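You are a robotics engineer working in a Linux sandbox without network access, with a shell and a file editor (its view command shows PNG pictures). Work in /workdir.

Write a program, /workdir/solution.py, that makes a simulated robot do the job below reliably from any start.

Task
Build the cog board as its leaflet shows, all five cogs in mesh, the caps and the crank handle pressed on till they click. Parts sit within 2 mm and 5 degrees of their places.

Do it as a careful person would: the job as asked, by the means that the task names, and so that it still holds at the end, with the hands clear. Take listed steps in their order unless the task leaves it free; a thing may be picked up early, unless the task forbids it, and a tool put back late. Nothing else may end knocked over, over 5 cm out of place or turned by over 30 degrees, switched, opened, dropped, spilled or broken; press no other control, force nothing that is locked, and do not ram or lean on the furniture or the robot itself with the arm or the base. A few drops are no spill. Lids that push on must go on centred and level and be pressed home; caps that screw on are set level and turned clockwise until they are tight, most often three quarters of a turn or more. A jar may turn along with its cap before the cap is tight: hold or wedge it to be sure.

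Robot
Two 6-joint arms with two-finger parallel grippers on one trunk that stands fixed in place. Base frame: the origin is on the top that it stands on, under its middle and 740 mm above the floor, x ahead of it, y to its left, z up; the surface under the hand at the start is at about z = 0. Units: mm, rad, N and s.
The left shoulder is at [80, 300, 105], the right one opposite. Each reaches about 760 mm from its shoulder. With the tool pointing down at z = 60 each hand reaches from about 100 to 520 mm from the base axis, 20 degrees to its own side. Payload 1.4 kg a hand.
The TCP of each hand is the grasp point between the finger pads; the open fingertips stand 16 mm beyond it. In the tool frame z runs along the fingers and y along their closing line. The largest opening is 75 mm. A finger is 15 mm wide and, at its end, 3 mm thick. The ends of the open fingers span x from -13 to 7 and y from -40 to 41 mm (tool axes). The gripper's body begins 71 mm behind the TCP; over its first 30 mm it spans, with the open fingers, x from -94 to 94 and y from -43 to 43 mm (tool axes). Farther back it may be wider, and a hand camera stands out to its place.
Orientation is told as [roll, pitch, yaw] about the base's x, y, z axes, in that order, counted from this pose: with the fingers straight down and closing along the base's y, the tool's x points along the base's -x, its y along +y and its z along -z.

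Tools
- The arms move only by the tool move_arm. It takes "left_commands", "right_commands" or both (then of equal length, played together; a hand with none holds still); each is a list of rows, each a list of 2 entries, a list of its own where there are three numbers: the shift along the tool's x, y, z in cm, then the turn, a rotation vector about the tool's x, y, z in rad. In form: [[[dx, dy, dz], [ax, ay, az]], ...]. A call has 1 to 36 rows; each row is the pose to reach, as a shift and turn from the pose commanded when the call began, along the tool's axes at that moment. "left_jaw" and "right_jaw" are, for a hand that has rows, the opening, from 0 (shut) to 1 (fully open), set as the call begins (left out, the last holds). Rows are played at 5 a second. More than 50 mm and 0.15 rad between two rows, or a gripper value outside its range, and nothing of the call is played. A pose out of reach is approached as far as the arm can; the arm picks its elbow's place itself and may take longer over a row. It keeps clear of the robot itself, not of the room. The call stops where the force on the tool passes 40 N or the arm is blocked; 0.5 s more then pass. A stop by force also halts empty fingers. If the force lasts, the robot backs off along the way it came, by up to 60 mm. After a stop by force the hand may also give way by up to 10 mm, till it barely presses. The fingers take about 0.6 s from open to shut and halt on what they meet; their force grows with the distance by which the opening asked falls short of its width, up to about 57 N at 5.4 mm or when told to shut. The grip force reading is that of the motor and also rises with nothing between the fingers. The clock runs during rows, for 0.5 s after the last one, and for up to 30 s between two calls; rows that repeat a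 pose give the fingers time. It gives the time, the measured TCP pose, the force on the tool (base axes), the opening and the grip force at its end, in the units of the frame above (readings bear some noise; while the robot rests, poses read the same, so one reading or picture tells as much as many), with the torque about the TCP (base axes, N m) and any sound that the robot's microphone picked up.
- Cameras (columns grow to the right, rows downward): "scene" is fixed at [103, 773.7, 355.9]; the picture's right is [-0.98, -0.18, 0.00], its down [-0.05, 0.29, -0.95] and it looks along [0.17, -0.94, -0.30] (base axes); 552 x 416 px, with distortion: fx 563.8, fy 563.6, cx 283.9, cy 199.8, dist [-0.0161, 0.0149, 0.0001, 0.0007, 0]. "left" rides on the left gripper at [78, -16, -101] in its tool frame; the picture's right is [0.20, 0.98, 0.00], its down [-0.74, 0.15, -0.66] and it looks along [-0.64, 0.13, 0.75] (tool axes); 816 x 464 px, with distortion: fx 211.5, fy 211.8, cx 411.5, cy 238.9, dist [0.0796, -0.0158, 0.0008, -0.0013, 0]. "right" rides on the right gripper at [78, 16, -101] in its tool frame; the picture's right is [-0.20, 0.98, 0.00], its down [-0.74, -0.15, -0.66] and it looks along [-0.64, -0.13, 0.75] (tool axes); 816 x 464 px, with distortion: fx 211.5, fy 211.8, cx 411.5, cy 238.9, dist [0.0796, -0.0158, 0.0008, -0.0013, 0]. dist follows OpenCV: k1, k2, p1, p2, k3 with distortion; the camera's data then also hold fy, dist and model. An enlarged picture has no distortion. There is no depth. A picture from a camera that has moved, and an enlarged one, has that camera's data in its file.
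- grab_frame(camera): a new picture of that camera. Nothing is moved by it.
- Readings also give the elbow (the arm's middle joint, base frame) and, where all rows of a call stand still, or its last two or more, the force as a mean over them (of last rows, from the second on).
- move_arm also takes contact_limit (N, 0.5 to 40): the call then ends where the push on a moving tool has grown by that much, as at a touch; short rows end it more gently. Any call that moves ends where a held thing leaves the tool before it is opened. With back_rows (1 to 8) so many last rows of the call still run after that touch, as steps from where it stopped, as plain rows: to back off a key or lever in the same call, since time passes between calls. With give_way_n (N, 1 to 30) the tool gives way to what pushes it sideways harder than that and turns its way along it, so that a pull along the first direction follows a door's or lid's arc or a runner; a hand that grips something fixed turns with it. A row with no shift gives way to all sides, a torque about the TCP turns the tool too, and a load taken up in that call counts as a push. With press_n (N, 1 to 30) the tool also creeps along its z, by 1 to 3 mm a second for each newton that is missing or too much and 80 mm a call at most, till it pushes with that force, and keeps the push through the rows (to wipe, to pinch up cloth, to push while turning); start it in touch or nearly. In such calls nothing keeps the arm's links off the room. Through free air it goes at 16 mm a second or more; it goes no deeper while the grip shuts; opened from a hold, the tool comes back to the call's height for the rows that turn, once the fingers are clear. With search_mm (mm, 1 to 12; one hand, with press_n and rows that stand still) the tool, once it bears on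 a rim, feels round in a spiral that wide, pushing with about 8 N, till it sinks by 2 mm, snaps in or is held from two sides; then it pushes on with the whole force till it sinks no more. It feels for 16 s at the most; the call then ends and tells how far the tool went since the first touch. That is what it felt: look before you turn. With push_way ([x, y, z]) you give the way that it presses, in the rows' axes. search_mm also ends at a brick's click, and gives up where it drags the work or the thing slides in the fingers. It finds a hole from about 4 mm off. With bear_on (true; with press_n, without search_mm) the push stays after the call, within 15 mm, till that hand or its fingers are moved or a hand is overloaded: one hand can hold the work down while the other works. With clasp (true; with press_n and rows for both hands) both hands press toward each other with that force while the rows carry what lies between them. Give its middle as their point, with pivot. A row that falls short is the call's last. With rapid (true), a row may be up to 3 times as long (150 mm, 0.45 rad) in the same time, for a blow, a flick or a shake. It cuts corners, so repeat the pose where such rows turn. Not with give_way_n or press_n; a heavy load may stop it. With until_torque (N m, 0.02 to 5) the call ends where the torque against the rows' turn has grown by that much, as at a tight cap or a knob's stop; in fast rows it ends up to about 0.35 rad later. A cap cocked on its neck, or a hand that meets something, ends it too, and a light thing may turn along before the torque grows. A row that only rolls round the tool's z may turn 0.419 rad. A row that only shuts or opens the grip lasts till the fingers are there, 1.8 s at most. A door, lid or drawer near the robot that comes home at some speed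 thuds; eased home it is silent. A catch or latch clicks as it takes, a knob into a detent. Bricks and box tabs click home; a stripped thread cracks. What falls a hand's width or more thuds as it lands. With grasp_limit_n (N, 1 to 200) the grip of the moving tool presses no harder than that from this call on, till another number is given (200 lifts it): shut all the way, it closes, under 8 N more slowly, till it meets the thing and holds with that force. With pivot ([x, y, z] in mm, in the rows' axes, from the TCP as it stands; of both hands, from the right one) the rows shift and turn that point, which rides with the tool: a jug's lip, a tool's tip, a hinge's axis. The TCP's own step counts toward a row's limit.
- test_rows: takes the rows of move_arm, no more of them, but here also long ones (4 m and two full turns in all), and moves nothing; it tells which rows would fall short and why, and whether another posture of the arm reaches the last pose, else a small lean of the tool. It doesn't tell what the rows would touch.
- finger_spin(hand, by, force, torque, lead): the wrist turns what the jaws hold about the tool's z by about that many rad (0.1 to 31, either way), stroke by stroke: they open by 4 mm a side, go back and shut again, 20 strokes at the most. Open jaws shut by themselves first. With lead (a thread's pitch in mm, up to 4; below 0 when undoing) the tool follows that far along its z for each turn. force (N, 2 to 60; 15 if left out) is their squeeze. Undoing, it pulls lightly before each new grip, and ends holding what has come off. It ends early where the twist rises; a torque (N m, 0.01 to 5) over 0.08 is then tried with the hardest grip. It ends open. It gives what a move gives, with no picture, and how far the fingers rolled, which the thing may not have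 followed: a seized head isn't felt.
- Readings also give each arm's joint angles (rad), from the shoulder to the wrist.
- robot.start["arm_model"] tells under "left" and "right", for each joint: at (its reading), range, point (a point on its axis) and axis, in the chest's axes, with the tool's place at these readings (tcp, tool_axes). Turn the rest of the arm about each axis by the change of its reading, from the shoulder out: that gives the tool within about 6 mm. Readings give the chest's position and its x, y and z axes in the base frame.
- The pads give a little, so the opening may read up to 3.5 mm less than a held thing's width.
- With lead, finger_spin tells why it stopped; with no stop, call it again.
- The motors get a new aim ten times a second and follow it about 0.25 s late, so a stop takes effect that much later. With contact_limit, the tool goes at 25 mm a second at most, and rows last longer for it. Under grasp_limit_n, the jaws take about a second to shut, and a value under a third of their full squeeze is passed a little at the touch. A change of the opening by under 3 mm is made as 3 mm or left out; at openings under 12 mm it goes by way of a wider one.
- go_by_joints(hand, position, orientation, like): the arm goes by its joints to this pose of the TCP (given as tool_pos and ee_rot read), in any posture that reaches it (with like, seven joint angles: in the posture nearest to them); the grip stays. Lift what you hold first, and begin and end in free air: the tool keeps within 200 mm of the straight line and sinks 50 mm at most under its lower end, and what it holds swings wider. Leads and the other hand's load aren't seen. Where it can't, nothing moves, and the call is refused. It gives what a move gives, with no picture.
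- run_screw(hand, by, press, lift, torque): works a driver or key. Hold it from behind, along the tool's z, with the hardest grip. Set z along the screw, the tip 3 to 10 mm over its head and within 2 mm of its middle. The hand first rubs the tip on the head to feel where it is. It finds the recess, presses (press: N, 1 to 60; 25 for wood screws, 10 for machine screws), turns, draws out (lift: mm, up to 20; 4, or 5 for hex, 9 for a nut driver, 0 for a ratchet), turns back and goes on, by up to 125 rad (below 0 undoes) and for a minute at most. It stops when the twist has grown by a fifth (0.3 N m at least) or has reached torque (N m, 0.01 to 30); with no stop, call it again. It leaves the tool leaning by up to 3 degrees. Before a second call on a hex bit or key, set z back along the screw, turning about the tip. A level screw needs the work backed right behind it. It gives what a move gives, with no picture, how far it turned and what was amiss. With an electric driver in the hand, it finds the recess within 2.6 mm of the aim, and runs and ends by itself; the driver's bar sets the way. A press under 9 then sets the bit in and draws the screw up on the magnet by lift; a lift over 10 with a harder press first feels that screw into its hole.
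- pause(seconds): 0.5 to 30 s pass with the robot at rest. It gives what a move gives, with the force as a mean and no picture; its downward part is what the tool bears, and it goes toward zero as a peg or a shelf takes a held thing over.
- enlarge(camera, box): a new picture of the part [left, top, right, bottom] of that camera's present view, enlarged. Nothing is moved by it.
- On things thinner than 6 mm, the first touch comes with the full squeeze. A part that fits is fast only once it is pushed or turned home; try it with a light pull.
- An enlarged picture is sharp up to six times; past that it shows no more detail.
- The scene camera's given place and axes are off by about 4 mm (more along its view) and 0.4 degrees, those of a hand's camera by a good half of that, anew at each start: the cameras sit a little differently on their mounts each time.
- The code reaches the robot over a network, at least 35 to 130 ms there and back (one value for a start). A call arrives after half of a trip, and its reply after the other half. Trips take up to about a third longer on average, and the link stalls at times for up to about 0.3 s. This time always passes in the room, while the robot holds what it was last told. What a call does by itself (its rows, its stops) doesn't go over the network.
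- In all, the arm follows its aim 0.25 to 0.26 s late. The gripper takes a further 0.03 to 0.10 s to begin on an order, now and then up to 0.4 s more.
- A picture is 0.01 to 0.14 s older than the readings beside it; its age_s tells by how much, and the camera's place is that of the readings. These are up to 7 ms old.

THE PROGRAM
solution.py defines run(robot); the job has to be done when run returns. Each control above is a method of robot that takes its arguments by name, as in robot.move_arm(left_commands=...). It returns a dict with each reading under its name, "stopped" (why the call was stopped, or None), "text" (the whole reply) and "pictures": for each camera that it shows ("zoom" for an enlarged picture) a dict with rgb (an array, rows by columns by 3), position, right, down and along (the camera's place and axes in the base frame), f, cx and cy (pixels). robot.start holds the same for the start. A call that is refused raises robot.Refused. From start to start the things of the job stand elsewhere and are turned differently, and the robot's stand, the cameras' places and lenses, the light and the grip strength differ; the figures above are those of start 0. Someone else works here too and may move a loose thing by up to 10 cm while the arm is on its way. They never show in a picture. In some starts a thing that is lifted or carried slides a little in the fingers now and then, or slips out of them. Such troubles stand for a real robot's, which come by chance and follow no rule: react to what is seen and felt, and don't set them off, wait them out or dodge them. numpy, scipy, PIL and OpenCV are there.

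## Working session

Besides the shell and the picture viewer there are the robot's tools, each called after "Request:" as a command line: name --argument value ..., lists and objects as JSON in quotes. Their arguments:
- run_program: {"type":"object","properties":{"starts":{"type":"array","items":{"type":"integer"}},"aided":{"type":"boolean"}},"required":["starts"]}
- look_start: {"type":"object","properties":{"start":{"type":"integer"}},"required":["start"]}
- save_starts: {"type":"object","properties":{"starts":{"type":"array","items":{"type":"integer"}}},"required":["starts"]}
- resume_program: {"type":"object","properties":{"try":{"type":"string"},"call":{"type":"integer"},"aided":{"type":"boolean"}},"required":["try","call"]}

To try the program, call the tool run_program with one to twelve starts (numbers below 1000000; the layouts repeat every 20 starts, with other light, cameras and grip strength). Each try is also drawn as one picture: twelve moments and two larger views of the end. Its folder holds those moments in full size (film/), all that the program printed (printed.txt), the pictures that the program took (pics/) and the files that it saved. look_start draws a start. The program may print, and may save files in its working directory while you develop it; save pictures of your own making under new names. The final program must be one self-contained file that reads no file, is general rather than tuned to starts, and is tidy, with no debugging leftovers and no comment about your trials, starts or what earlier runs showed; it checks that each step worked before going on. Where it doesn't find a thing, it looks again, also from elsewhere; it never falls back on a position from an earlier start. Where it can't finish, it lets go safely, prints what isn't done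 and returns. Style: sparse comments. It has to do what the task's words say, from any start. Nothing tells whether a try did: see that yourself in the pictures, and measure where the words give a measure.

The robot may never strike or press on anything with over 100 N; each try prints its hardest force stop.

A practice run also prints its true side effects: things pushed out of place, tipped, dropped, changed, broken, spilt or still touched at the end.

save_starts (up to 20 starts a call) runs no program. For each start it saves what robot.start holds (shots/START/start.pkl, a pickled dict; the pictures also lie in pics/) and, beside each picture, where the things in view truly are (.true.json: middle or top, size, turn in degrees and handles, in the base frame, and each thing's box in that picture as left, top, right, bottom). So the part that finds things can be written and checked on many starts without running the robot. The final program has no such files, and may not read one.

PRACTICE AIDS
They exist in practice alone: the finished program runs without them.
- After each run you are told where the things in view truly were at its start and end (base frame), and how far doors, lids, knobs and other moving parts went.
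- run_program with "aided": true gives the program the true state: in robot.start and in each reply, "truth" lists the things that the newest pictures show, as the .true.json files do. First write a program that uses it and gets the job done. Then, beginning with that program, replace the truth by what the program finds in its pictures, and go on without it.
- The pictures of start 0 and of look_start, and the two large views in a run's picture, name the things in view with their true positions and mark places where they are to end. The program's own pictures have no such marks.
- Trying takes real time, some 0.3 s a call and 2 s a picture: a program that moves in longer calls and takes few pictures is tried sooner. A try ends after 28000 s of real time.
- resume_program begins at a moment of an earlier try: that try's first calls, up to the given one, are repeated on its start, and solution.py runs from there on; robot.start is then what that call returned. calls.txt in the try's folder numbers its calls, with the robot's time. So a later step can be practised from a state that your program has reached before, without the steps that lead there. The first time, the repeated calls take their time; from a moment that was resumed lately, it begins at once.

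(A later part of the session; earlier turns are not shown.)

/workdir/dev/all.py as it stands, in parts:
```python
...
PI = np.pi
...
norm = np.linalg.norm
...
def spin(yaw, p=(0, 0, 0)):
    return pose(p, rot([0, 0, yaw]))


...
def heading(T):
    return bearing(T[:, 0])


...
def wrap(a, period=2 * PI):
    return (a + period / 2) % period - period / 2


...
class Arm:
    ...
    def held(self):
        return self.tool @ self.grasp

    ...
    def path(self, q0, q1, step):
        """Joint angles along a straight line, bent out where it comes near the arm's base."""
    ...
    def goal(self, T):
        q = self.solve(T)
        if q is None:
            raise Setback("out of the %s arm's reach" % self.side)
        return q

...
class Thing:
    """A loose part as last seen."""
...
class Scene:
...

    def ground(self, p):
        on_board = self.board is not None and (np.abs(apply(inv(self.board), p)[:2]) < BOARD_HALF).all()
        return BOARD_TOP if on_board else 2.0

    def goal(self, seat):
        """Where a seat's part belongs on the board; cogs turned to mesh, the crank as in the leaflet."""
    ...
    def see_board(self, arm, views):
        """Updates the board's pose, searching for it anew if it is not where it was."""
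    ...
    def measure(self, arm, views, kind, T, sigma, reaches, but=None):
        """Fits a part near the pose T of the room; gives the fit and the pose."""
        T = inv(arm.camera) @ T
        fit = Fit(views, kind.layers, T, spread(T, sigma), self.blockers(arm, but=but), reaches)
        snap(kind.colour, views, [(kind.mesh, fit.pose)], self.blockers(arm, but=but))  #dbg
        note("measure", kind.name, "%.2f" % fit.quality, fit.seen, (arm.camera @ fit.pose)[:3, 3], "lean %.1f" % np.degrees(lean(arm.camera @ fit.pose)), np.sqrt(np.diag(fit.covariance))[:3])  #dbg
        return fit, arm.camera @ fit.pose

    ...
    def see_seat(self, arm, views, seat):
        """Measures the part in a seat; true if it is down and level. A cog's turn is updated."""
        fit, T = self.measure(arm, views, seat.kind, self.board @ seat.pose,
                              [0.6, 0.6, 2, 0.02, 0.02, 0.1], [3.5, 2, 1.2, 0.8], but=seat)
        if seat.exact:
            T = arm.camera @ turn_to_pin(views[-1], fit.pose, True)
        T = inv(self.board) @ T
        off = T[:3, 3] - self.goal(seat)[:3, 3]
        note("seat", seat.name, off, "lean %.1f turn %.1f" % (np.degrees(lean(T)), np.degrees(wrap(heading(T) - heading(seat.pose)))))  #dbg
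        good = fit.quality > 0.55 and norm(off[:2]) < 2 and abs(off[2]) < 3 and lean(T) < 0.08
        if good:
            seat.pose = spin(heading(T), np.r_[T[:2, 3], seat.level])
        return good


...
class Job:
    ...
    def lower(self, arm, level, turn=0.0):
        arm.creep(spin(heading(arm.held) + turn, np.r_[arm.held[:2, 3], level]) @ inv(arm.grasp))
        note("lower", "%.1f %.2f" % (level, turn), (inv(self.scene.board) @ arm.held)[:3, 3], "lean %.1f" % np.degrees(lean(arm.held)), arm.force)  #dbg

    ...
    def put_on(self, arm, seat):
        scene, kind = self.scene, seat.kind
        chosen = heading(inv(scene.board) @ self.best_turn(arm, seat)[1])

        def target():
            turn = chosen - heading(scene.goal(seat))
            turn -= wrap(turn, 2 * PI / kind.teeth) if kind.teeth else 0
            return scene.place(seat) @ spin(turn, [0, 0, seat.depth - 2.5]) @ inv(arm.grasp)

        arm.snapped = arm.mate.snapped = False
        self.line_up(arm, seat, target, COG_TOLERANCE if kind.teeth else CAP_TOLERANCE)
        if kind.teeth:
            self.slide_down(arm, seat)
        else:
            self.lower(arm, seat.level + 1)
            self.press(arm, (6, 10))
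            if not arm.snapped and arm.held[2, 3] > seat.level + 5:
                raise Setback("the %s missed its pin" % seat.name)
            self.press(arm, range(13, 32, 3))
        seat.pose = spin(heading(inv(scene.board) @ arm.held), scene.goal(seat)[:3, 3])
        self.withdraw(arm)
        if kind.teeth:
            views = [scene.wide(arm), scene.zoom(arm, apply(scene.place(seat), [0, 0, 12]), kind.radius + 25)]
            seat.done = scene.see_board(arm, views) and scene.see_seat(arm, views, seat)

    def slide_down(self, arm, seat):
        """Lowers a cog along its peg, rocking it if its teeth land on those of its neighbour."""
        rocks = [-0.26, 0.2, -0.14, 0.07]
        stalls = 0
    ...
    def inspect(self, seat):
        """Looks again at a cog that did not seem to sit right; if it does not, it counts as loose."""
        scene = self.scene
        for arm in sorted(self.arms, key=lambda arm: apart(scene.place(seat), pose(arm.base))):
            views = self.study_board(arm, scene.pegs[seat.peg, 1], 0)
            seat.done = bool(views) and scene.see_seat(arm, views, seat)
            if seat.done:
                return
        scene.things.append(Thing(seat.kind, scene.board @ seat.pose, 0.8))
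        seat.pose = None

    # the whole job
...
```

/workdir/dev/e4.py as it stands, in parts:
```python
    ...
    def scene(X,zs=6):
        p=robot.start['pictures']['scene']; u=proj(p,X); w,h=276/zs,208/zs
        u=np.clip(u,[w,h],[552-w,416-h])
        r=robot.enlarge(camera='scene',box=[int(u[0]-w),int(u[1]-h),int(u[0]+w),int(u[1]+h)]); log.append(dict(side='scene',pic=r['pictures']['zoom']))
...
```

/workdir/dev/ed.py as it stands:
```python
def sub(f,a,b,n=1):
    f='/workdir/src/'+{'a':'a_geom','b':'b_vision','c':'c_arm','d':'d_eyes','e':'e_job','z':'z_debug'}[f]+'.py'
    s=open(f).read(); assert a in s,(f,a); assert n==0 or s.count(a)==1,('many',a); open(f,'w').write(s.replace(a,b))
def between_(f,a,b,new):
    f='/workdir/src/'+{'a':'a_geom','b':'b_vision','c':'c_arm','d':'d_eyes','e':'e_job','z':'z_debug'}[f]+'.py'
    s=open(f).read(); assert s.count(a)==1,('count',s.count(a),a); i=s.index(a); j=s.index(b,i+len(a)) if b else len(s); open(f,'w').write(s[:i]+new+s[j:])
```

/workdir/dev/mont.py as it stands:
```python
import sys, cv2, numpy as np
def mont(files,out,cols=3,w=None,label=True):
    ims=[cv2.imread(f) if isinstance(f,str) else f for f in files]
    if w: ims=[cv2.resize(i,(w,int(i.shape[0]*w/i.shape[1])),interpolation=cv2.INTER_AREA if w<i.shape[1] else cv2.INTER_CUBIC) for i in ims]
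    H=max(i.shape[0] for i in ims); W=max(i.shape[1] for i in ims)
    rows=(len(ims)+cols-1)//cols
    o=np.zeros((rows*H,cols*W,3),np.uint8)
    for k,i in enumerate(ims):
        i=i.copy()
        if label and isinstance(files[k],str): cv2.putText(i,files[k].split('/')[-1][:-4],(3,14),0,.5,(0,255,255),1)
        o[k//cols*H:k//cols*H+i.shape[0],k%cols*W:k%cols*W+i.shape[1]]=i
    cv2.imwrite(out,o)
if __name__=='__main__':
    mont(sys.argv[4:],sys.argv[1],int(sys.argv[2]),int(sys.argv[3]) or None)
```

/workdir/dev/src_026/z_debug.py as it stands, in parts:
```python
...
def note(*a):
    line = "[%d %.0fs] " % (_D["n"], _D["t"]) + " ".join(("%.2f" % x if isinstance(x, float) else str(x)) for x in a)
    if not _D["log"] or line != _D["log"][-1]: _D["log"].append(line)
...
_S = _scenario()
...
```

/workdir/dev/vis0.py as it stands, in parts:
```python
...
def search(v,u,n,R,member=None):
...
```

```bash
cd /workdir; sed -n '/===== blue/,/===== cap over the red/p' runs/027_start211/log.txt | cut -c1-150 | grep -v "board right\|board left"; grep -c . runs/027_start211/log.txt; grep "=====" runs/027_start211/log.txt
```

```text
[204 211s] ===== blue cog
[204 211s] route blue cog 1.6 left 345 0.15 [405.88 243.61   2.3 ]
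[208 218s] measure blue cog 0.97 [580] [404.48 244.36   3.87] lean 0.2 [0.03 0.06 0.15]
[210 221s] measure blue cog 0.99 [487] [403.03 244.59   4.37] lean 0.2 [0.03 0.03 0.12]
[212 223s] grip blue cog 20.50 [ 2.38  0.52 30.7 ]
[215 228s] load blue cog 0.98 [309] surprise 0.7 [ 0.27  0.07 -0.31 -0.19  0.29  0.11] [0.03 0.04 0.14]
[215 228s] measure yellow cog 0.91 [218] [310.28   8.03  20.52] lean 0.2 [0.15 0.19 0.39]
[215 228s] seat yellow cog [ 0.7   0.23 -0.48] lean 0.2 turn 0.1
[215 228s] miss [-3.2   1.34 18.93]
[218 230s] load blue cog 0.99 [353] surprise 0.3 [ 0.1  -0.   -0.08  0.1  -0.06  0.02] [0.03 0.04 0.13]
[218 230s] measure yellow cog 0.91 [215] [310.36   8.6   20.72] lean 0.1 [0.15 0.15 0.34]
[218 230s] seat yellow cog [ 0.63  0.31 -0.28] lean 0.1 turn 0.1
[218 230s] miss [-2.35  0.59 -5.86]
[221 232s] load blue cog 0.99 [349] surprise 0.3 [-0.05 -0.    0.02 -0.02 -0.02  0.03] [0.03 0.04 0.13]
[221 232s] measure yellow cog 0.90 [210] [310.79   8.68  20.65] lean 0.1 [0.15 0.16 0.35]
[221 232s] seat yellow cog [ 0.77  0.23 -0.35] lean 0.1 turn 0.0
[221 232s] miss [-1.65  0.65 -5.37]
[224 235s] settled [ -7.56 -11.99  62.23] peg [ -8.22 -11.2 ]
[225 236s] dipped -2.1 [-0.5  2.  -0.8]
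[225 236s] engaged [ -8.21 -11.07  52.57]
[226 237s] lower 43.6 0.00 [ -9.2  -12.19  42.86] lean 0.2 [ 0.7 -0.9  0.6]
[227 239s] lower 33.9 0.00 [ -9.55 -12.74  34.48] lean 0.3 [-0.8  0.3  1.3]
[228 240s] lower 25.5 0.00 [ -9.89 -13.16  26.67] lean 0.4 [0.3 0.1 1.4]
[229 241s] lower 18.5 0.00 [-10.47 -12.92  21.02] lean 0.3 [-0.4 -0.6  3.8]
[234 246s] measure blue cog 0.97 [542] [281.01 -41.51  20.7 ] lean 0.1 [0.03 0.07 0.18]
[234 246s] seat blue cog [-0.05 -0.28 -0.3 ] lean 0.1 turn -0.0
[234 246s] ===== green cog
[235 246s] route green cog 1.4 right 330 0.15 [ 282.46 -297.06    2.3 ]
[239 254s] measure green cog 0.98 [485] [ 281.23 -296.47    3.53] lean 0.3 [0.03 0.08 0.19]
[242 256s] measure green cog 0.98 [382] [ 282.26 -296.24    4.44] lean 0.6 [0.04 0.04 0.15]
[244 259s] grip green cog 20.50 [ 3.36 -0.08 30.18]
[247 266s] load green cog 0.96 [239] surprise 0.6 [-0.25 -0.15  0.5  -0.01  0.27  0.15] [0.04 0.06 0.19]
[247 266s] measure blue cog 0.95 [191] [280.77 -40.94  21.28] lean 0.7 [0.17 0.18 0.56]
[247 266s] seat blue cog [-0.4   0.44  0.28] lean 0.7 turn 0.0
[247 266s] miss [-3.33  0.31 19.85]
[250 268s] load green cog 0.96 [271] surprise 0.5 [ 0.    0.02  0.   -0.18 -0.04 -0.  ] [0.04 0.05 0.18]
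[250 268s] measure blue cog 0.95 [230] [280.62 -40.58  20.83] lean 0.3 [0.16 0.12 0.47]
[250 268s] seat blue cog [-0.49  0.97 -0.17] lean 0.3 turn 0.0
[250 268s] miss [ 0.62 -0.14  0.88]
[251 269s] settled [ 25.14 -62.82  67.18] peg [ 23.94 -63.38]
[252 270s] dipped 2.7 [-0.9 -1.3 -0.5]
[253 272s] dipped 0.9 [-1.  -1.3  1.3]
[253 272s] engaged [ 24.09 -64.    56.32]
[254 273s] lower 47.3 0.00 [ 24.08 -64.1   48.32] lean 0.2 [-0.3  1.1  1.1]
[255 274s] lower 39.3 0.00 [ 24.94 -63.43  41.34] lean 0.3 [0.  0.1 1. ]
[256 276s] lower 32.3 0.00 [ 25.31 -63.21  34.03] lean 0.3 [ 1.1 -0.5  1.7]
[257 277s] lower 25.0 0.00 [ 25.35 -62.94  26.53] lean 0.2 [-0.7  0.8  1.2]
[258 278s] lower 18.5 0.00 [ 24.69 -63.15  20.52] lean 0.2 [1.1 0.8 5.8]
[263 283s] measure green cog 0.89 [419] [313.65 -92.84  20.48] lean 0.2 [0.04 0.1  0.24]
[263 283s] seat green cog [ 0.19  0.25 -0.52] lean 0.2 turn -0.5
[263 283s] ===== orange cog
[263 283s] route orange cog 1.2 right 0 0.00 [ 380.97 -290.63    2.3 ]
[266 287s] measure orange cog 0.99 [555] [ 376.29 -292.43    4.53] lean 0.3 [0.03 0.06 0.17]
[268 290s] measure orange cog 0.98 [460] [ 377.48 -292.25    4.5 ] lean 0.3 [0.03 0.03 0.13]
[270 293s] grip orange cog 20.10 [ 0.33  0.29 30.39]
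[273 296s] load orange cog 0.98 [301] surprise 0.4 [-0.06 -0.05 -0.02 -0.01  0.3   0.41] [0.04 0.05 0.17]
[273 296s] measure green cog 0.88 [53] [314.67 -93.45  21.16] lean 0.2 [0.25 0.31 0.84]
[273 296s] seat green cog [ 0.41 -0.03  0.17] lean 0.2 turn -0.3
[273 296s] miss [-3.12  2.19 18.61]
[276 298s] load orange cog 0.98 [333] surprise 0.1 [-0.02  0.01  0.05  0.02 -0.01  0.09] [0.03 0.04 0.16]
[276 298s] measure green cog 0.88 [91] [314.71 -93.12  21.08] lean 0.3 [0.21 0.15 0.67]
[276 298s] seat green cog [ 0.59 -0.04  0.08] lean 0.3 turn 0.3
[276 298s] miss [ 0.73  0.   -1.78]
[279 301s] settled [  -2.36 -110.54   66.53] peg [  -3.99 -111.76]
[280 303s] dipped -6.3 [-0.5 -0.9  0.1]
[280 303s] engaged [  -4.11 -111.85   53.23]
[281 304s] lower 44.2 0.00 [  -3.52 -111.54   44.66] lean 0.1 [0.8 0.5 1.6]
[282 305s] lower 35.7 0.00 [  -2.51 -110.89   37.28] lean 0.1 [-0.3 -0.7  0.8]
[283 307s] lower 28.3 0.00 [  -2.27 -110.61   33.06] lean 0.2 [1.6 0.5 6.6]
[284 308s] lower 24.1 0.00 [  -2.65 -110.87   32.26] lean 0.3 [ 1.2  0.3 10.4]
[285 310s] lower 23.3 0.00 [  -3.26 -111.13   30.63] lean 0.3 [2.9 0.8 9.9]
[286 311s] lower 21.6 0.00 [  -3.27 -111.14   30.64] lean 0.1 [ 3.1  2.4 10.9]
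[287 312s] lower 21.6 0.00 [  -3.27 -111.14   30.55] lean 0.1 [0.5 0.6 9.3]
[288 314s] lower 21.5 0.07 [  -3.12 -111.22   30.48] lean 0.3 [ 2.3 -0.3  8.9]
[289 315s] lower 21.5 -0.14 [  -3.01 -110.78   30.57] lean 0.1 [ 1.3 -0.4 10.1]
[290 316s] lower 21.6 0.20 [  -3.02 -111.12   30.28] lean 0.3 [1.2 0.7 7.4]
[291 318s] lower 21.3 -0.26 [  -3.1  -111.01   25.96] lean 0.1 [1.2 1.5 5.6]
[292 319s] lower 18.5 0.00 [  -3.11 -110.87   25.64] lean 0.1 [0.5 0.6 6.4]
[297 323s] measure orange cog 0.23 [515] [ 286.71 -140.84   20.83] lean 0.8 [0.09 0.15 0.43]
[297 323s] seat orange cog [ 0.97  0.09 -0.17] lean 0.8 turn -4.8
[300 326s] measure orange cog 0.29 [386] [ 286.06 -140.85   21.69] lean 0.6 [0.11 0.21 0.5 ]
[300 326s] seat orange cog [0.43 0.17 0.69] lean 0.6 turn -2.5
[304 335s] measure orange cog 0.90 [209] [ 286.58 -141.51   21.12] lean 0.3 [0.08 0.06 0.53]
[304 335s] seat orange cog [ 0.85 -0.42  0.12] lean 0.3 turn -11.0
[304 335s] ===== cap over the red cog
358
[50 74s] ===== red cog
[124 171s] ===== yellow cog
[204 211s] ===== blue cog
[234 246s] ===== green cog
[263 283s] ===== orange cog
[304 335s] ===== cap over the red cog
[330 367s] ===== cap over the yellow cog
[356 398s] ===== cap over the blue cog
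[389 434s] ===== cap over the green cog
[414 467s] ===== cap over the orange cog
[436 494s] ===== handle
```

```bash
cd /workdir; sed -n '1,/===== blue/p' runs/027_start211/log.txt | cut -c1-150 | grep -v "board right True\|board left True\| load \| lower \| seat \| pin "; cd runs/027_start211; python3 ../../dev/mont.py ../../dev/m.png 3 520 d263*green* d273*green* d276*green* d276*load* d297*orange* d304*orange*
```

```text
[5 6s] mount left 0.94 [94] [ 1.79 -1.24 -1.22 -0.    0.    0.  ]
[7 8s] mount left 0.98 [407] [ 2.19 -1.48 -2.09 -0.    0.    0.  ]
[9 12s] board left False [50 44] [54 46] doubt 58.1 surprise 1.3 [1.12 1.32 4.09]
[9 12s] board left False [54  0] [55  0] doubt 58.1 surprise 1.3 [1.47 1.63 5.51]
[11 15s] board left False [192   2] [195  60] doubt 56.5 surprise 1.5 [0.49 0.19 0.62]
[14 18s] mount right 0.93 [94] [ 2.93 -1.28 -1.32  0.    0.   -0.  ]
[16 19s] mount right 0.99 [411] [ 2.95 -1.12 -1.26  0.   -0.   -0.  ]
[19 26s] board right False [116   0] [116   0] doubt 36.0 surprise 0.9 [1.71 0.92 3.41]
[19 26s] board right False [115   0] [115   0] doubt 37.3 surprise 0.9 [1.71 0.92 3.42]
[19 26s] board right False [115   0] [116   0] doubt 56.4 surprise 1.0 [1.76 0.94 3.51]
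[19 26s] board right False [115   0] [116  69] doubt 56.4 surprise 1.0 [1.75 0.93 3.5 ]
[36 48s] pegs [  -9.22   90.91   19.48   37.12   -8.47  -11.34   23.81  -63.12   -4.57 -111.72] [60.97 55.95 61.02 56.28] [3 4 4 4 1]
[50 74s] pegs [  -9.14   90.72   19.44   37.05   -8.51  -11.29   23.67  -63.1    -4.2  -111.36] [60.81 55.83 60.99 55.72] [6 8 8 8 4]
[50 74s] things red 1.10 274 248 | yel 1.00 162 -349 | blu 1.11 405 243 | whi 1.10 249 336 | whi 1.09 310 337 | whi 1.08 369 340 | ora 1.06 380 -293 |
[50 74s] ===== red cog
[51 74s] route red cog 1.3 left 15 0.00 [274.96 248.35   2.3 ]
[54 79s] measure red cog 0.99 [627] [273.48 249.45   4.4 ] lean 0.2 [0.02 0.05 0.13]
[55 79s] route red cog 1.9 left 270 0.00 [273.48 249.45   4.4 ]
[58 85s] measure red cog 0.98 [624] [274.7  250.42   4.74] lean 0.5 [0.02 0.05 0.13]
[61 88s] measure red cog 0.99 [548] [272.84 251.42   4.95] lean 0.6 [0.02 0.03 0.1 ]
[63 90s] grip red cog 20.50 [-0.62  0.65 28.78]
[66 97s] miss [-2.42  2.26 21.15]
[69 99s] miss [ 0.76 -1.44 -0.9 ]
[70 100s] settled [-8.45 89.22 65.09] peg [-9.14 90.72]
[71 102s] dipped -2.9 [-1.1  0.6  0. ]
[71 102s] engaged [-10.35  91.    53.64]
[85 118s] measure red cog 0.25 [670] [280.76  61.54  21.34] lean 0.8 [0.07 0.12 0.32]
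[88 122s] measure red cog 0.23 [581] [280.62  60.32  19.87] lean 0.9 [0.09 0.18 0.39]
[92 132s] measure red cog 0.29 [411] [280.59  60.8   21.58] lean 0.6 [0.11 0.17 0.5 ]
[92 132s] route red cog 1.4 left 300 0.15 [280.04  60.67  21.  ]
[96 142s] measure red cog 0.96 [597] [280.42  61.12  20.18] lean 0.3 [0.03 0.05 0.12]
[96 142s] route red cog 1.4 left 315 0.15 [280.42  61.12  20.18]
[99 145s] measure red cog 0.93 [593] [280.8   62.29  20.76] lean 0.2 [0.03 0.05 0.13]
[101 148s] measure red cog 0.95 [502] [279.9   62.71  20.63] lean 0.0 [0.03 0.04 0.1 ]
[104 151s] grip red cog 19.50 [ 2.82 -0.14 30.85]
[107 154s] miss [-0.2   0.81 22.32]
[110 156s] miss [ 1.41 -1.26 -0.76]
[113 159s] settled [-7.67 89.15 66.69] peg [-9.21 90.84]
[114 160s] dipped -1.9 [-0.7  1.7 -1. ]
[114 160s] engaged [-9.01 90.87 54.94]
[124 171s] measure red cog 0.96 [661] [281.45  61.29  20.44] lean 0.4 [0.03 0.06 0.14]
[124 171s] ===== yellow cog
[175 171s] route yellow cog 4.8 right 315 -0.35 [ 162.57 -349.95    2.3 ]
[179 181s] measure yellow cog 0.97 [406] [ 164.57 -349.57    2.41] lean 0.2 [0.04 0.13 0.36]
[182 184s] measure yellow cog 0.98 [397] [ 166.13 -350.77    1.23] lean 0.3 [0.04 0.05 0.25]
[184 187s] grip yellow cog 19.50 [-7.72 -0.31 29.62]
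[187 192s] measure red cog 0.93 [439] [281.41  61.92  20.84] lean 0.3 [0.07 0.1  0.22]
[187 192s] miss [-0.4  -1.79 20.17]
[190 194s] measure red cog 0.92 [450] [281.47  61.9   20.94] lean 0.2 [0.06 0.09 0.19]
[190 194s] miss [-0.6  -0.68 -4.5 ]
[190 194s] settled [19.67 37.1  61.8 ] peg [19.47 37.04]
[191 196s] dipped 4.8 [-2.3 -1.9 -0.5]
[192 197s] dipped 3.3 [-0.8 -0.7  0. ]
[193 199s] dipped -4.4 [-2.  -2.1  0.1]
[193 199s] engaged [18.97 36.46 52.55]
[204 211s] measure yellow cog 0.92 [350] [310.27   8.26  20.04] lean 0.6 [0.05 0.1  0.47]
[204 211s] ===== blue cog
```

View /workdir/dev/m.png

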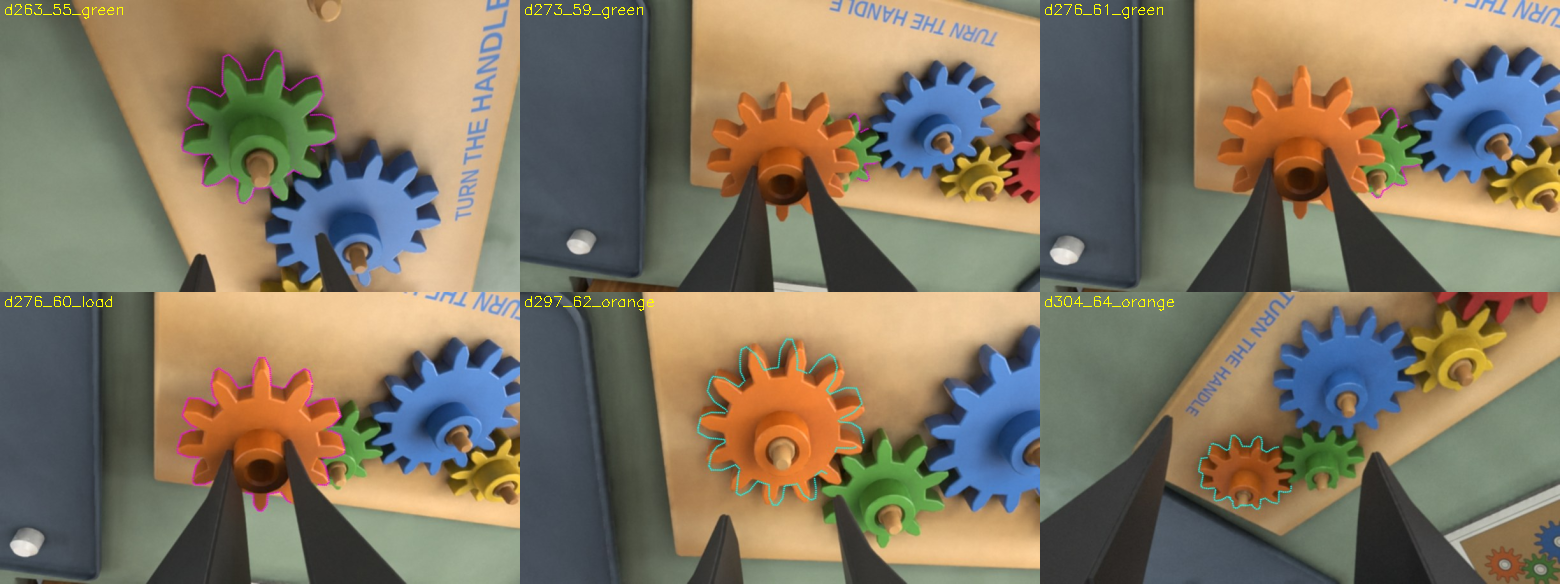

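```bash
cd /workdir; awk -F'[][ ]' '$2>=63 && $2<=96' runs/027_start211/log.txt | cut -c1-150 | grep -v "board right True\|board left True"; grep -h " load " runs/02[4-7]*/log.txt | awk '{for(i=1;i<=NF;i++) if($i=="surprise" && $(i+1)>3) print}' | cut -c1-150 | head -40
```

```text
[63 90s] grip red cog 20.50 [-0.62  0.65 28.78]
[66 97s] load red cog 0.97 [374] surprise 3.2 [ 0.85  0.11  0.13 -0.35 -0.66 -5.  ] [0.04 0.05 0.13]
[66 97s] pin 0 1.0 [0. 0. 1.]
[66 97s] miss [-2.42  2.26 21.15]
[69 99s] load red cog 0.93 [413] surprise 0.4 [-0.06 -0.05  0.11  0.17 -0.06 -0.  ] [0.03 0.04 0.12]
[69 99s] pin 0 1.0 [0. 0. 1.]
[69 99s] miss [ 0.76 -1.44 -0.9 ]
[70 100s] settled [-8.45 89.22 65.09] peg [-9.14 90.72]
[71 102s] dipped -2.9 [-1.1  0.6  0. ]
[71 102s] engaged [-10.35  91.    53.64]
[72 103s] lower 44.6 0.00 [-10.24  90.87  46.02] lean 0.2 [ 2.1 -0.3  2.9]
[73 104s] lower 37.0 0.00 [-10.4   91.12  37.18] lean 0.2 [ 0.6 -0.4  1.2]
[74 106s] lower 28.2 0.00 [-10.12  91.2   33.35] lean 0.2 [-0.1  0.4  4.5]
[75 107s] lower 24.3 0.00 [-10.16  91.36  31.02] lean 0.2 [0.4 1.1 6.4]
[76 108s] lower 22.0 0.00 [-10.27  91.48  30.33] lean 0.2 [1.7 0.5 8.5]
[77 110s] lower 21.3 0.00 [-10.22  91.51  29.65] lean 0.3 [0.9 0.9 7.1]
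[78 111s] lower 20.7 0.07 [-10.36  91.86  27.66] lean 0.2 [ 1.8 -0.6  7. ]
[79 113s] lower 18.7 0.00 [-10.31  92.24  25.15] lean 0.2 [ 1.4 -0.2  7.8]
[80 114s] lower 18.5 0.00 [-10.06  92.39  25.02] lean 0.3 [0.4 0.3 5.9]
[85 118s] measure red cog 0.25 [670] [280.76  61.54  21.34] lean 0.8 [0.07 0.12 0.32]
[85 118s] pin 1 -0.5 [-0.5  -0.5   0.75]
[85 118s] seat red cog [0.21 0.5  0.34] lean 0.8 turn 19.1
[88 122s] measure red cog 0.23 [581] [280.62  60.32  19.87] lean 0.9 [0.09 0.18 0.39]
[88 122s] pin 1 -0.5 [-0.5  -0.38  0.46]
[88 122s] seat red cog [ 0.56 -0.75 -1.13] lean 0.9 turn 19.7
[92 132s] measure red cog 0.29 [411] [280.59  60.8   21.58] lean 0.6 [0.11 0.17 0.5 ]
[92 132s] pin 1 -0.33333334 [-0.33 -0.33  0.71]
[92 132s] seat red cog [0.61 0.01 0.58] lean 0.6 turn 18.7
[92 132s] route red cog 1.4 left 300 0.15 [280.04  60.67  21.  ]
[96 142s] measure red cog 0.96 [597] [280.42  61.12  20.18] lean 0.3 [0.03 0.05 0.12]
[96 142s] pin 12 -0.5 [-0.5  -0.46  0.92]
[96 142s] route red cog 1.4 left 315 0.15 [280.42  61.12  20.18]
[169 224s] load orange cog 0.91 [258] surprise 5.1 [-0.77  0.07  0.61  0.35  0.13  8.5 ] [0.04 0.05 0.19]
[106 137s] load yellow cog 0.97 [250] surprise 3.1 [  3.11  -0.19  -0.51  -0.92  -0.12 -10.71] [0.04 0.08 0.19]
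[123 166s] load yellow cog 0.98 [197] surprise 3.9 [2.38 0.22 0.19 0.22 0.13 5.58] [0.05 0.08 0.22]
[178 230s] load green cog 0.97 [234] surprise 3.7 [-0.29 -0.03  3.85  0.38 -1.03  2.05] [0.04 0.06 0.19]
[181 220s] load green cog 0.97 [248] surprise 4.1 [-0.33 -0.14 -0.97  0.05  0.84  6.61] [0.05 0.05 0.18]
[209 251s] load orange cog 0.98 [270] surprise 4.2 [ 0.25 -0.01  4.74  0.08 -0.94  1.19] [0.04 0.05 0.17]
[50 77s] load red cog 0.98 [354] surprise 5.8 [2.51 0.12 0.18 0.15 3.19 6.58] [0.03 0.04 0.12]
[166 231s] load green cog 0.93 [214] surprise 6.6 [-1.64 -0.31  0.4  -1.44  0.14 -9.6 ] [0.05 0.08 0.23]
[166 231s] load green cog 0.94 [215] surprise 3.8 [-1.77 -0.32  0.53 -1.44 -0.07 -9.73] [0.05 0.08 0.23]
[121 154s] load yellow cog 0.95 [199] surprise 5.7 [1.45 0.22 0.08 0.62 0.23 9.17] [0.05 0.09 0.23]
[66 97s] load red cog 0.97 [374] surprise 3.2 [ 0.85  0.11  0.13 -0.35 -0.66 -5.  ] [0.04 0.05 0.13]
[160 220s] load green cog 0.97 [257] surprise 3.7 [-0.76  0.07 -0.54 -0.09 -2.54  3.59] [0.05 0.06 0.2 ]
```

```bash
cd /workdir; cat > dev/lowers.py <<'EOF'
import glob,re,sys
n=0
for f in sorted(glob.glob('/workdir/runs/0*/log.txt')):
    if len(sys.argv)>1 and not any(a in f for a in sys.argv[1:]): continue
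    seat=None; seq=[]
    def flush():
        global seq,n
        if seq and 'cog' in seat and not seat.startswith('cap'):
            n+=1
            if len(seq)>6 or seq[-1][0]>23.2: print(f.split('/')[-2],seat,' '.join('%.1f/%.0f'%s for s in seq))
        seq=[]
    for l in open(f):
        if '=====' in l: flush(); seat=l.split('===== ')[1].strip()
        m=re.search(r'lower \S+ \S+ \[\s*(\S+)\s+(\S+)\s+([^\s\]]+)\s*\] lean \S+ \[\s*(\S+)\s+(\S+)\s+([^\s\]]+)',l)
        if m: seq.append((float(m[3]),float(m[6])))
        elif 'REPLY' not in l: flush()
print(n)
EOF
python3 dev/lowers.py
```

```text
016_start11 yellow cog 48.9/1 47.6/5 47.3/6 41.9/1 35.4/2 29.4/2 23.4/1 22.0/3 22.0/1
017_start2 green cog 45.6/1 38.0/1 32.2/4 31.1/9 30.8/9 30.6/9 30.2/12 30.4/9 30.5/7 30.3/7
018_start14 yellow cog 46.3/1 40.4/1 33.7/1 28.2/1 23.4/1 22.2/4 22.1/3
019_start63 green cog 42.0/-0 34.1/1 32.2/5 31.9/8 31.7/5 31.4/7 29.2/9 28.7/9 28.4/7 28.2/4 25.2/2 24.7/7
019_start63 orange cog 48.5/0 41.0/1 33.3/1 32.5/7 32.4/8 32.3/8 32.2/9 24.0/0 22.2/7 22.1/6
023_start102 green cog 42.9/0 36.2/4 34.7/8 34.2/8 33.6/8 33.5/9 32.4/8 32.3/8 31.9/7 25.6/0 21.2/3
026_start209 yellow cog 46.7/-0 46.2/8 45.8/9
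027_start211 red cog 46.0/3 37.2/1 33.4/4 31.0/6 30.3/8 29.6/7 27.7/7 25.1/8 25.0/6
027_start211 orange cog 44.7/2 37.3/1 33.1/7 32.3/10 30.6/10 30.6/11 30.6/9 30.5/9 30.6/10 30.3/7 26.0/6 25.6/6
027_start212 blue cog 48.6/1 42.0/1 36.5/1 30.8/1 24.9/1 21.9/1 21.5/0
328
```

```bash
cd /workdir; cat > /tmp/e6.py <<'EOF'
import sys; sys.path.insert(0,'/workdir/dev')
from ed import *
between_('d','''        """Measures the part in a seat; true''','''        if seat.exact:''','''        """Measures the cog in a seat and updates its turn; true if it is down and level."""
        for share, least in ((0, 0.55), (1 / 3, 0.7), (-1 / 3, 0.7)):
            start = self.board @ seat.pose @ spin(share * 2 * PI / seat.kind.teeth)
            fit, T = self.measure(arm, views, seat.kind, start, [0.6, 0.6, 2, 0.02, 0.02, 0.1], [3.5, 2, 1.2, 0.8], seat)
            if fit.quality > least:
                break
        else:
            return False
''')
sub('d','good = fit.quality > 0.55 and norm(off[:2]) < 2','good = norm(off[:2]) < 2')
sub('d','''            start = self.board @ seat.pose @ spin(share * 2 * PI / seat.kind.teeth)
            fit, T = self.measure(arm, views, seat.kind, start,''','''            T = self.board @ seat.pose @ spin(share * 2 * PI / seat.kind.teeth)
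            fit, T = self.measure(arm, views, seat.kind, T,''')
sub('d','''    def ground(self, p):''','''    def vacate(self, seat):
        """Counts the part in a seat as loose again."""
        self.things.append(Thing(seat.kind, self.board @ seat.pose, 0.8))
        seat.pose, seat.done = None, False

    def ground(self, p):''')
sub('e','''        scene.things.append(Thing(seat.kind, scene.board @ seat.pose, 0.8))
        seat.pose = None
''','''        scene.vacate(seat)
''')
sub('e','''"""Looks again at a cog that did not seem to sit right; if it does not, it counts as loose."""''','''"""Looks again at a cog that did not seem to sit right; if it does not, it is to be put on anew."""''')
sub('e','''            seat.done = scene.see_board(arm, views) and scene.see_seat(arm, views, seat)
''','''            seat.done = scene.see_board(arm, views) and scene.see_seat(arm, views, seat)
            if seat.done and seat.turn_cost > 10 and abs(wrap(heading(seat.pose) - heading(scene.goal(seat)))) > 0.07:
                seat.turn_cost *= 0.65
                scene.vacate(seat)
''')
EOF
python3 /tmp/e6.py; dev/build.sh; awk 'length > 120 && !/#dbg/ {print FILENAME": "FNR": "length": "$0}' src/[a-e]*.py
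cat >> src/z_debug.py <<'EOF'
_slide_down = Job.slide_down
def _sd(s, arm, seat):
    t = _S.get("twist", {}).pop(str(s.scene.seats.index(seat)), None)
    if t:
        s.lower(arm, arm.held[2, 3] - 9); s.lower(arm, arm.held[2, 3] - 2, t); arm.grasp = arm.grasp @ spin(-t); note("TESTTWIST", t)
    return _slide_down(s, arm, seat)
Job.slide_down = _sd
EOF
python3 - <<'EOF'
import json
t=json.load(open('/workdir/dev/test.json'))
t['106']={'twist':{'0':0.2,'1':0.39,'2':0.22,'3':-0.31,'4':0.26}}
t['107']={'twist':{'0':-0.3,'1':-0.25,'2':0.15,'3':0.2,'4':-0.17}}
json.dump(t,open('/workdir/dev/test.json','w'))
EOF
dev/build.sh
```

```text
1907 solution.py
1914 solution.py
```

Request:
run_program --starts '[106,107]'

```text
start 106: the program ran to its end; ended at 748 s after 611 calls; force stops 0; side effects: none; picture: runs/028_start106/film.png
truly, at the start (base frame, mm): cog board middle [290.0, -30.0, 29.0], turned -90.0 degrees; red cog middle [275.0, 250.0, 17.0], turned 142.0 degrees; yellow cog middle [261.0, -284.0, 17.0], turned -150.0 degrees; blue cog middle [405.0, 245.0, 17.0], turned 68.0 degrees; green cog middle [169.0, -355.0, 13.0], turned 138.0 degrees; orange cog middle [351.0, -288.0, 17.0], turned -2.0 degrees; white peg cap middle [250.0, 337.0, 13.0], turned -90.0 degrees; white peg cap middle [310.0, 337.0, 13.0], turned -90.0 degrees; white peg cap middle [370.0, 337.0, 13.0], turned -90.0 degrees; white peg cap middle [358.0, -378.0, 13.0], turned -86.0 degrees; white peg cap middle [434.0, -277.0, 13.0], turned -86.0 degrees; purple crank handle middle [440.0, -367.0, 27.0], turned -86.0 degrees; big cog tray middle [340.0, 275.0, 6.0], turned -90.0 degrees; small cog tray middle [349.0, -328.0, 6.0], turned -86.0 degrees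; cog board leaflet middle [600.0, 78.0, 133.0], turned -88.0 degrees
truly, at the end (base frame, mm): cog board middle [290.0, -30.0, 29.0], turned -90.0 degrees; red cog middle [281.0, 61.0, 34.0], turned -88.0 degrees; yellow cog middle [309.0, 7.0, 34.0], turned -82.0 degrees; blue cog middle [282.0, -41.0, 34.0], turned 29.0 degrees; green cog middle [315.0, -93.0, 34.0], turned 164.0 degrees; orange cog middle [286.0, -142.0, 34.0], turned -10.0 degrees; white peg cap middle [282.0, -41.0, 57.0], turned -119.0 degrees; white peg cap middle [310.0, 7.0, 57.0], turned -114.0 degrees; white peg cap middle [281.0, 61.0, 57.0], turned -110.0 degrees; white peg cap middle [286.0, -141.0, 57.0], turned -96.0 degrees; white peg cap middle [314.0, -93.0, 57.0], turned -98.0 degrees; purple crank handle middle [282.0, 34.0, 56.0], turned -5.0 degrees; small cog tray middle [349.0, -328.0, 6.0], turned -86.0 degrees; big cog tray middle [340.0, 275.0, 6.0], turned -90.0 degrees
scenario {'twist': {'0': 0.2, '1': 0.39, '2': 0.22, '3': -0.31, '4': 0.26}}
the yellow cog does not go down its peg
the yellow cog cannot be made out in the fingers
the yellow cog cannot be made out in the fingers
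the green cog does not go down its peg
the orange cog does not go down its peg
the cap over the red cog missed its pin
the cap over the red cog missed its pin
the cap over the blue cog missed its pin
The cog board is built.
calls 611 cpu 33

start 107: the program ran to its end; ended at 604 s after 458 calls; force stops 0; side effects: none; picture: runs/028_start107/film.png
truly, at the start (base frame, mm): cog board middle [290.0, -130.0, 29.0], turned -90.0 degrees; red cog middle [275.0, 150.0, 17.0], turned 142.0 degrees; yellow cog middle [127.0, -482.0, 13.0], turned 49.0 degrees; blue cog middle [405.0, 145.0, 17.0], turned 68.0 degrees; green cog middle [275.0, -488.0, 17.0], turned -81.0 degrees; orange cog middle [362.0, -410.0, 17.0], turned -7.0 degrees; white peg cap middle [250.0, 237.0, 13.0], turned -90.0 degrees; white peg cap middle [310.0, 237.0, 13.0], turned -90.0 degrees; white peg cap middle [370.0, 237.0, 13.0], turned -90.0 degrees; white peg cap middle [360.0, -500.0, 13.0], turned -91.0 degrees; white peg cap middle [445.0, -406.0, 13.0], turned -91.0 degrees; purple crank handle middle [443.0, -496.0, 27.0], turned -91.0 degrees; big cog tray middle [340.0, 175.0, 6.0], turned -90.0 degrees; small cog tray middle [356.0, -450.0, 6.0], turned -91.0 degrees; cog board leaflet middle [603.0, 17.0, 133.0], turned -88.0 degrees
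truly, at the end (base frame, mm): cog board middle [212.0, -116.0, 29.0], turned -84.0 degrees; red cog middle [193.0, -27.0, 34.0], turned -81.0 degrees; yellow cog middle [227.0, -77.0, 34.0], turned 146.0 degrees; blue cog middle [205.0, -128.0, 34.0], turned 36.0 degrees; green cog middle [243.0, -176.0, 34.0], turned -50.0 degrees; orange cog middle [220.0, -227.0, 34.0], turned 56.0 degrees; white peg cap middle [228.0, -77.0, 57.0], turned -146.0 degrees; white peg cap middle [205.0, -128.0, 57.0], turned -141.0 degrees; white peg cap middle [194.0, -26.0, 57.0], turned -145.0 degrees; white peg cap middle [220.0, -227.0, 57.0], turned -35.0 degrees; purple crank handle middle [198.0, -53.0, 56.0], turned 73.0 degrees; small cog tray middle [356.0, -450.0, 6.0], turned -91.0 degrees; big cog tray middle [340.0, 175.0, 6.0], turned -90.0 degrees
truly, parts that move: posting box door turns from 0 (shut) to 110 (open) degrees: 0 at the start, 0 to 0 on the way, 0 at the end
scenario {'twist': {'0': -0.3, '1': -0.25, '2': 0.15, '3': 0.2, '4': -0.17}}
the yellow cog does not go down its peg
the green cog does not go down its peg
The cog board is built.
calls 458 cpu 24
```

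```bash
cd /workdir; sed -n '/===== cap over the red/,/===== cap over the green/p' runs/028_start106/log.txt | cut -c1-165
```

```text
[379 468s] ===== cap over the red cog
[379 468s] route cap 1.4 left 15 0.15 [376.89 342.26   2.  ]
[383 474s] measure cap 0.97 [143] [369.57 337.87   5.78] lean 0.2 [0.06 0.27 0.5 ]
[385 477s] measure cap 0.92 [179] [370.92 337.84   5.24] lean 0.2 [0.05 0.07 0.32]
[387 479s] grip cap 18.30 [ 1.67 -0.52 19.51]
[390 484s] load cap 0.94 [76] surprise 0.3 [ 0.1  -0.01  0.28 -0.01 -0.01  0.12] [0.08 0.09 0.41]
[390 484s] board left True [409 264  88] [410 271  92] doubt 1.7 surprise 1.1 [0.03 0.06 0.08]
[390 484s] miss [-0.25 -6.67 22.39]
[393 486s] load cap 0.95 [97] surprise 0.3 [-0.01  0.01 -0.03 -0.01 -0.21  0.08] [0.07 0.08 0.36]
[393 486s] board left True [359 171  35] [360 173  38] doubt 1.1 surprise 1.8 [0.04 0.07 0.09]
[393 486s] miss [ 2.04 -0.95 -0.74]
[399 492s] settled [-7.88 89.4  65.99] peg [-9.1  90.83]
[400 493s] dipped 16.2 [-2.1  0.9  3.5]
[401 494s] dipped 16.0 [-2.1  2.   4.8]
[402 496s] dipped 14.7 [-1.2  1.5  5. ]
[403 497s] dipped 13.2 [-2.   1.   6.6]
[403 497s] engaged [-8.56 89.64 58.  ]
[404 499s] lower 49.3 0.00 [-8.51 89.6  57.99] lean 0.9 [-1.7  1.1  6.8]
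[405 500s] press 6 [-8.51 89.6  57.99] [1.3 0.3 6.3] []
[406 501s] press 10 [-8.57 89.65 57.93] [-0.3 -0.3  8.5] []
[406 501s] SETBACK the cap over the red cog missed its pin
[413 510s] load cap 0.93 [77] surprise 0.3 [ 0.17 -0.03 -0.24  0.03  0.06 -0.08] [0.08 0.09 0.41]
[413 510s] board left True [532 153  58] [539 153  60] doubt 2.3 surprise 1.4 [0.03 0.07 0.05]
[413 510s] miss [ 2.39 -1.48 20.34]
[416 512s] load cap 0.94 [95] surprise 0.1 [ 0.01 -0.04 -0.01 -0.01 -0.    0.04] [0.08 0.08 0.36]
[416 512s] board left True [494 172  34] [502 172  35] doubt 1.0 surprise 1.0 [0.03 0.06 0.04]
[416 512s] miss [ 2.71 -2.42  1.35]
[418 514s] settled [-8.21 89.68 67.68] peg [-9.14 91.15]
[419 516s] dipped 4.6 [-0.6  0.7  0.5]
[420 517s] dipped 3.6 [-0.9  1.   1.5]
[421 519s] dipped 3.3 [-0.1  1.5  3. ]
[422 520s] dipped 3.3 [-0.8  1.4  4.5]
[422 520s] engaged [-8.72 90.68 57.92]
[423 522s] lower 49.3 0.00 [-8.72 90.68 57.9 ] lean 0.3 [ 0.9 -0.2  9.4]
[424 523s] press 6 [-8.83 90.82 57.21] [ 0.6 -1.4  8.2] []
[425 524s] press 10 [-8.77 90.61 57.43] [0.9 0.4 9.7] []
[425 524s] SETBACK the cap over the red cog missed its pin
[432 533s] load cap 0.93 [79] surprise 0.4 [-0.2   0.08  0.36 -0.01  0.04  0.08] [0.08 0.09 0.4 ]
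[432 533s] board left True [533 328  72] [542 350  86] doubt 2.4 surprise 1.3 [0.04 0.04 0.07]
[432 533s] miss [-0.38 -1.27 21.28]
[435 535s] load cap 0.95 [103] surprise 0.1 [-0.01 -0.    0.03 -0.01  0.03  0.07] [0.07 0.08 0.34]
[435 535s] board left True [489 262  74] [495 356  79] doubt 1.1 surprise 0.8 [0.04 0.04 0.07]
[435 535s] miss [-0.86  1.16 -3.73]
[442 542s] settled [-8.62 89.83 64.03] peg [-9.13 90.96]
[443 543s] dipped -2.0 [-1.2  0.9 -0.9]
[443 543s] engaged [-9.58 90.75 53.42]
[444 544s] lower 49.3 0.00 [-10.18  90.76  49.72] lean 0.1 [ 0.  -0.5  1.4]
[445 545s] press 6 [-10.3   90.54  49.53] [-1.3  1.3  2.3] []
[446 547s] press 10 [-10.15  90.4   49.31] [-0.7  0.   7.2] []
[447 548s] REPLY None ['heard: snap'] 18.30
[447 548s] press 13 [-10.02  90.47  48.17] [-1.   0.9 13.6] ['heard: snap']
[450 552s] ===== cap over the yellow cog
[450 552s] route cap 1.7 left 15 0.15 [312.29 338.17   2.  ]
[453 555s] measure cap 0.96 [136] [309.77 337.67   5.8 ] lean 0.2 [0.06 0.26 0.52]
[455 558s] measure cap 0.97 [177] [310.41 337.59   5.08] lean 0.3 [0.05 0.07 0.31]
[458 561s] grip cap 18.30 [ 0.92  0.06 19.87]
[461 566s] load cap 0.94 [73] surprise 0.7 [-0.64  0.05  0.48  0.01 -0.07  0.03] [0.09 0.09 0.42]
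[461 566s] board left True [480 182  64] [488 182  74] doubt 2.3 surprise 0.7 [0.05 0.03 0.06]
[461 566s] miss [-1.95  0.12 21.35]
[464 568s] load cap 0.95 [94] surprise 0.2 [ 0.08 -0.04 -0.09 -0.03 -0.15  0.04] [0.08 0.08 0.36]
[464 568s] board left True [446 115  28] [457 141  39] doubt 1.0 surprise 3.4 [0.08 0.04 0.07]
[464 568s] miss [-0.28 -2.67 -0.54]
[473 576s] settled [20.18 35.97 66.44] peg [19.49 36.88]
[474 577s] dipped 3.8 [-1.7  0.6  0.9]
[475 579s] dipped -1.0 [-0.5  0.8 -0.3]
[475 579s] engaged [19.86 37.1  56.9 ]
[476 580s] lower 49.3 0.00 [19.29 36.66 50.15] lean 0.1 [ 2.1 -0.8  4.2]
[477 581s] press 6 [19.29 36.66 49.75] [ 0.8 -0.4  4. ] []
[478 583s] press 10 [19.41 36.54 49.58] [-0.1 -0.9  9.4] []
[479 584s] REPLY None ['heard: snap'] 18.30
[479 584s] press 13 [19.66 36.72 48.17] [ 0.1 -1.  12.7] ['heard: snap']
[482 588s] ===== cap over the blue cog
[483 588s] route cap 1.7 left 15 0.15 [250.86 337.88   2.  ]
[486 591s] measure cap 0.96 [137] [249.89 337.6    5.34] lean 0.2 [0.06 0.25 0.52]
[489 594s] measure cap 0.94 [178] [250.87 337.9    5.29] lean 0.2 [0.05 0.07 0.31]
[493 599s] grip cap 18.30 [ 0.87 -0.11 19.16]
[496 604s] load cap 0.94 [73] surprise 0.7 [ 0.32 -0.01  0.75 -0.04  0.04  0.13] [0.09 0.1  0.42]
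[496 604s] board left True [541  10  40] [542  11  49] doubt 2.3 surprise 0.7 [0.06 0.05 0.11]
[496 604s] miss [ 0.35  0.32 22.44]
[499 606s] load cap 0.94 [100] surprise 0.3 [ 0.   -0.01 -0.11  0.   -0.24  0.08] [0.08 0.09 0.36]
[499 606s] board left True [337  11  48] [341  13  50] doubt 1.0 surprise 2.0 [0.07 0.07 0.1 ]
[499 606s] miss [ 1.24 -1.44 -3.13]
[502 610s] settled [ -7.79 -12.64  66.62] peg [ -8.45 -11.54]
[503 611s] dipped 3.9 [-1.6  2.1  2.2]
[504 612s] dipped 3.8 [-1.1  0.8  3.7]
[505 614s] dipped 0.8 [-0.9  1.3  3. ]
[505 614s] engaged [ -8.18 -11.96  57.97]
[506 615s] lower 49.3 0.00 [ -8.35 -11.69  57.3 ] lean 0.2 [ 1.  -0.1  7.1]
[507 616s] press 6 [ -8.17 -11.96  57.87] [-1.1  1.1  5.6] []
[508 618s] press 10 [ -8.41 -11.61  57.37] [-0.5  0.2  9.8] []
[508 618s] SETBACK the cap over the blue cog missed its pin
[515 626s] load cap 0.94 [75] surprise 0.4 [-0.22  0.04  0.37  0.07 -0.05 -0.07] [0.09 0.09 0.41]
[515 626s] board left True [552 120  58] [552 121  65] doubt 2.3 surprise 0.7 [0.05 0.03 0.05]
[515 626s] miss [ 0.55  1.44 22.27]
[518 628s] load cap 0.95 [96] surprise 0.1 [-0.02  0.    0.03 -0.04 -0.07  0.08] [0.07 0.09 0.35]
[518 628s] board left True [517 130  52] [520 130  63] doubt 1.0 surprise 1.5 [0.06 0.03 0.05]
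[518 628s] miss [ 0.74 -0.96  0.48]
[519 630s] settled [ -8.38 -12.13  65.71] peg [ -8.51 -11.51]
[520 631s] dipped 4.7 [-0.7  0.3  0.5]
[521 632s] dipped -5.6 [-1.3  2.1 -0.2]
[521 632s] engaged [ -9.05 -10.93  52.58]
[522 634s] lower 49.3 0.00 [ -8.62 -11.44  50.24] lean 0.2 [ 1.6 -3.6  1.8]
[523 635s] press 6 [ -8.31 -11.43  49.25] [ 1.2 -1.1  4.2] []
[524 636s] press 10 [ -8.05 -11.27  48.86] [-0.4  0.6  9. ] []
[525 637s] REPLY None ['heard: snap'] 18.30
[525 637s] press 13 [ -7.88 -11.06  47.59] [ 0.   1.6 12. ] ['heard: snap']
[528 641s] ===== cap over the green cog
```

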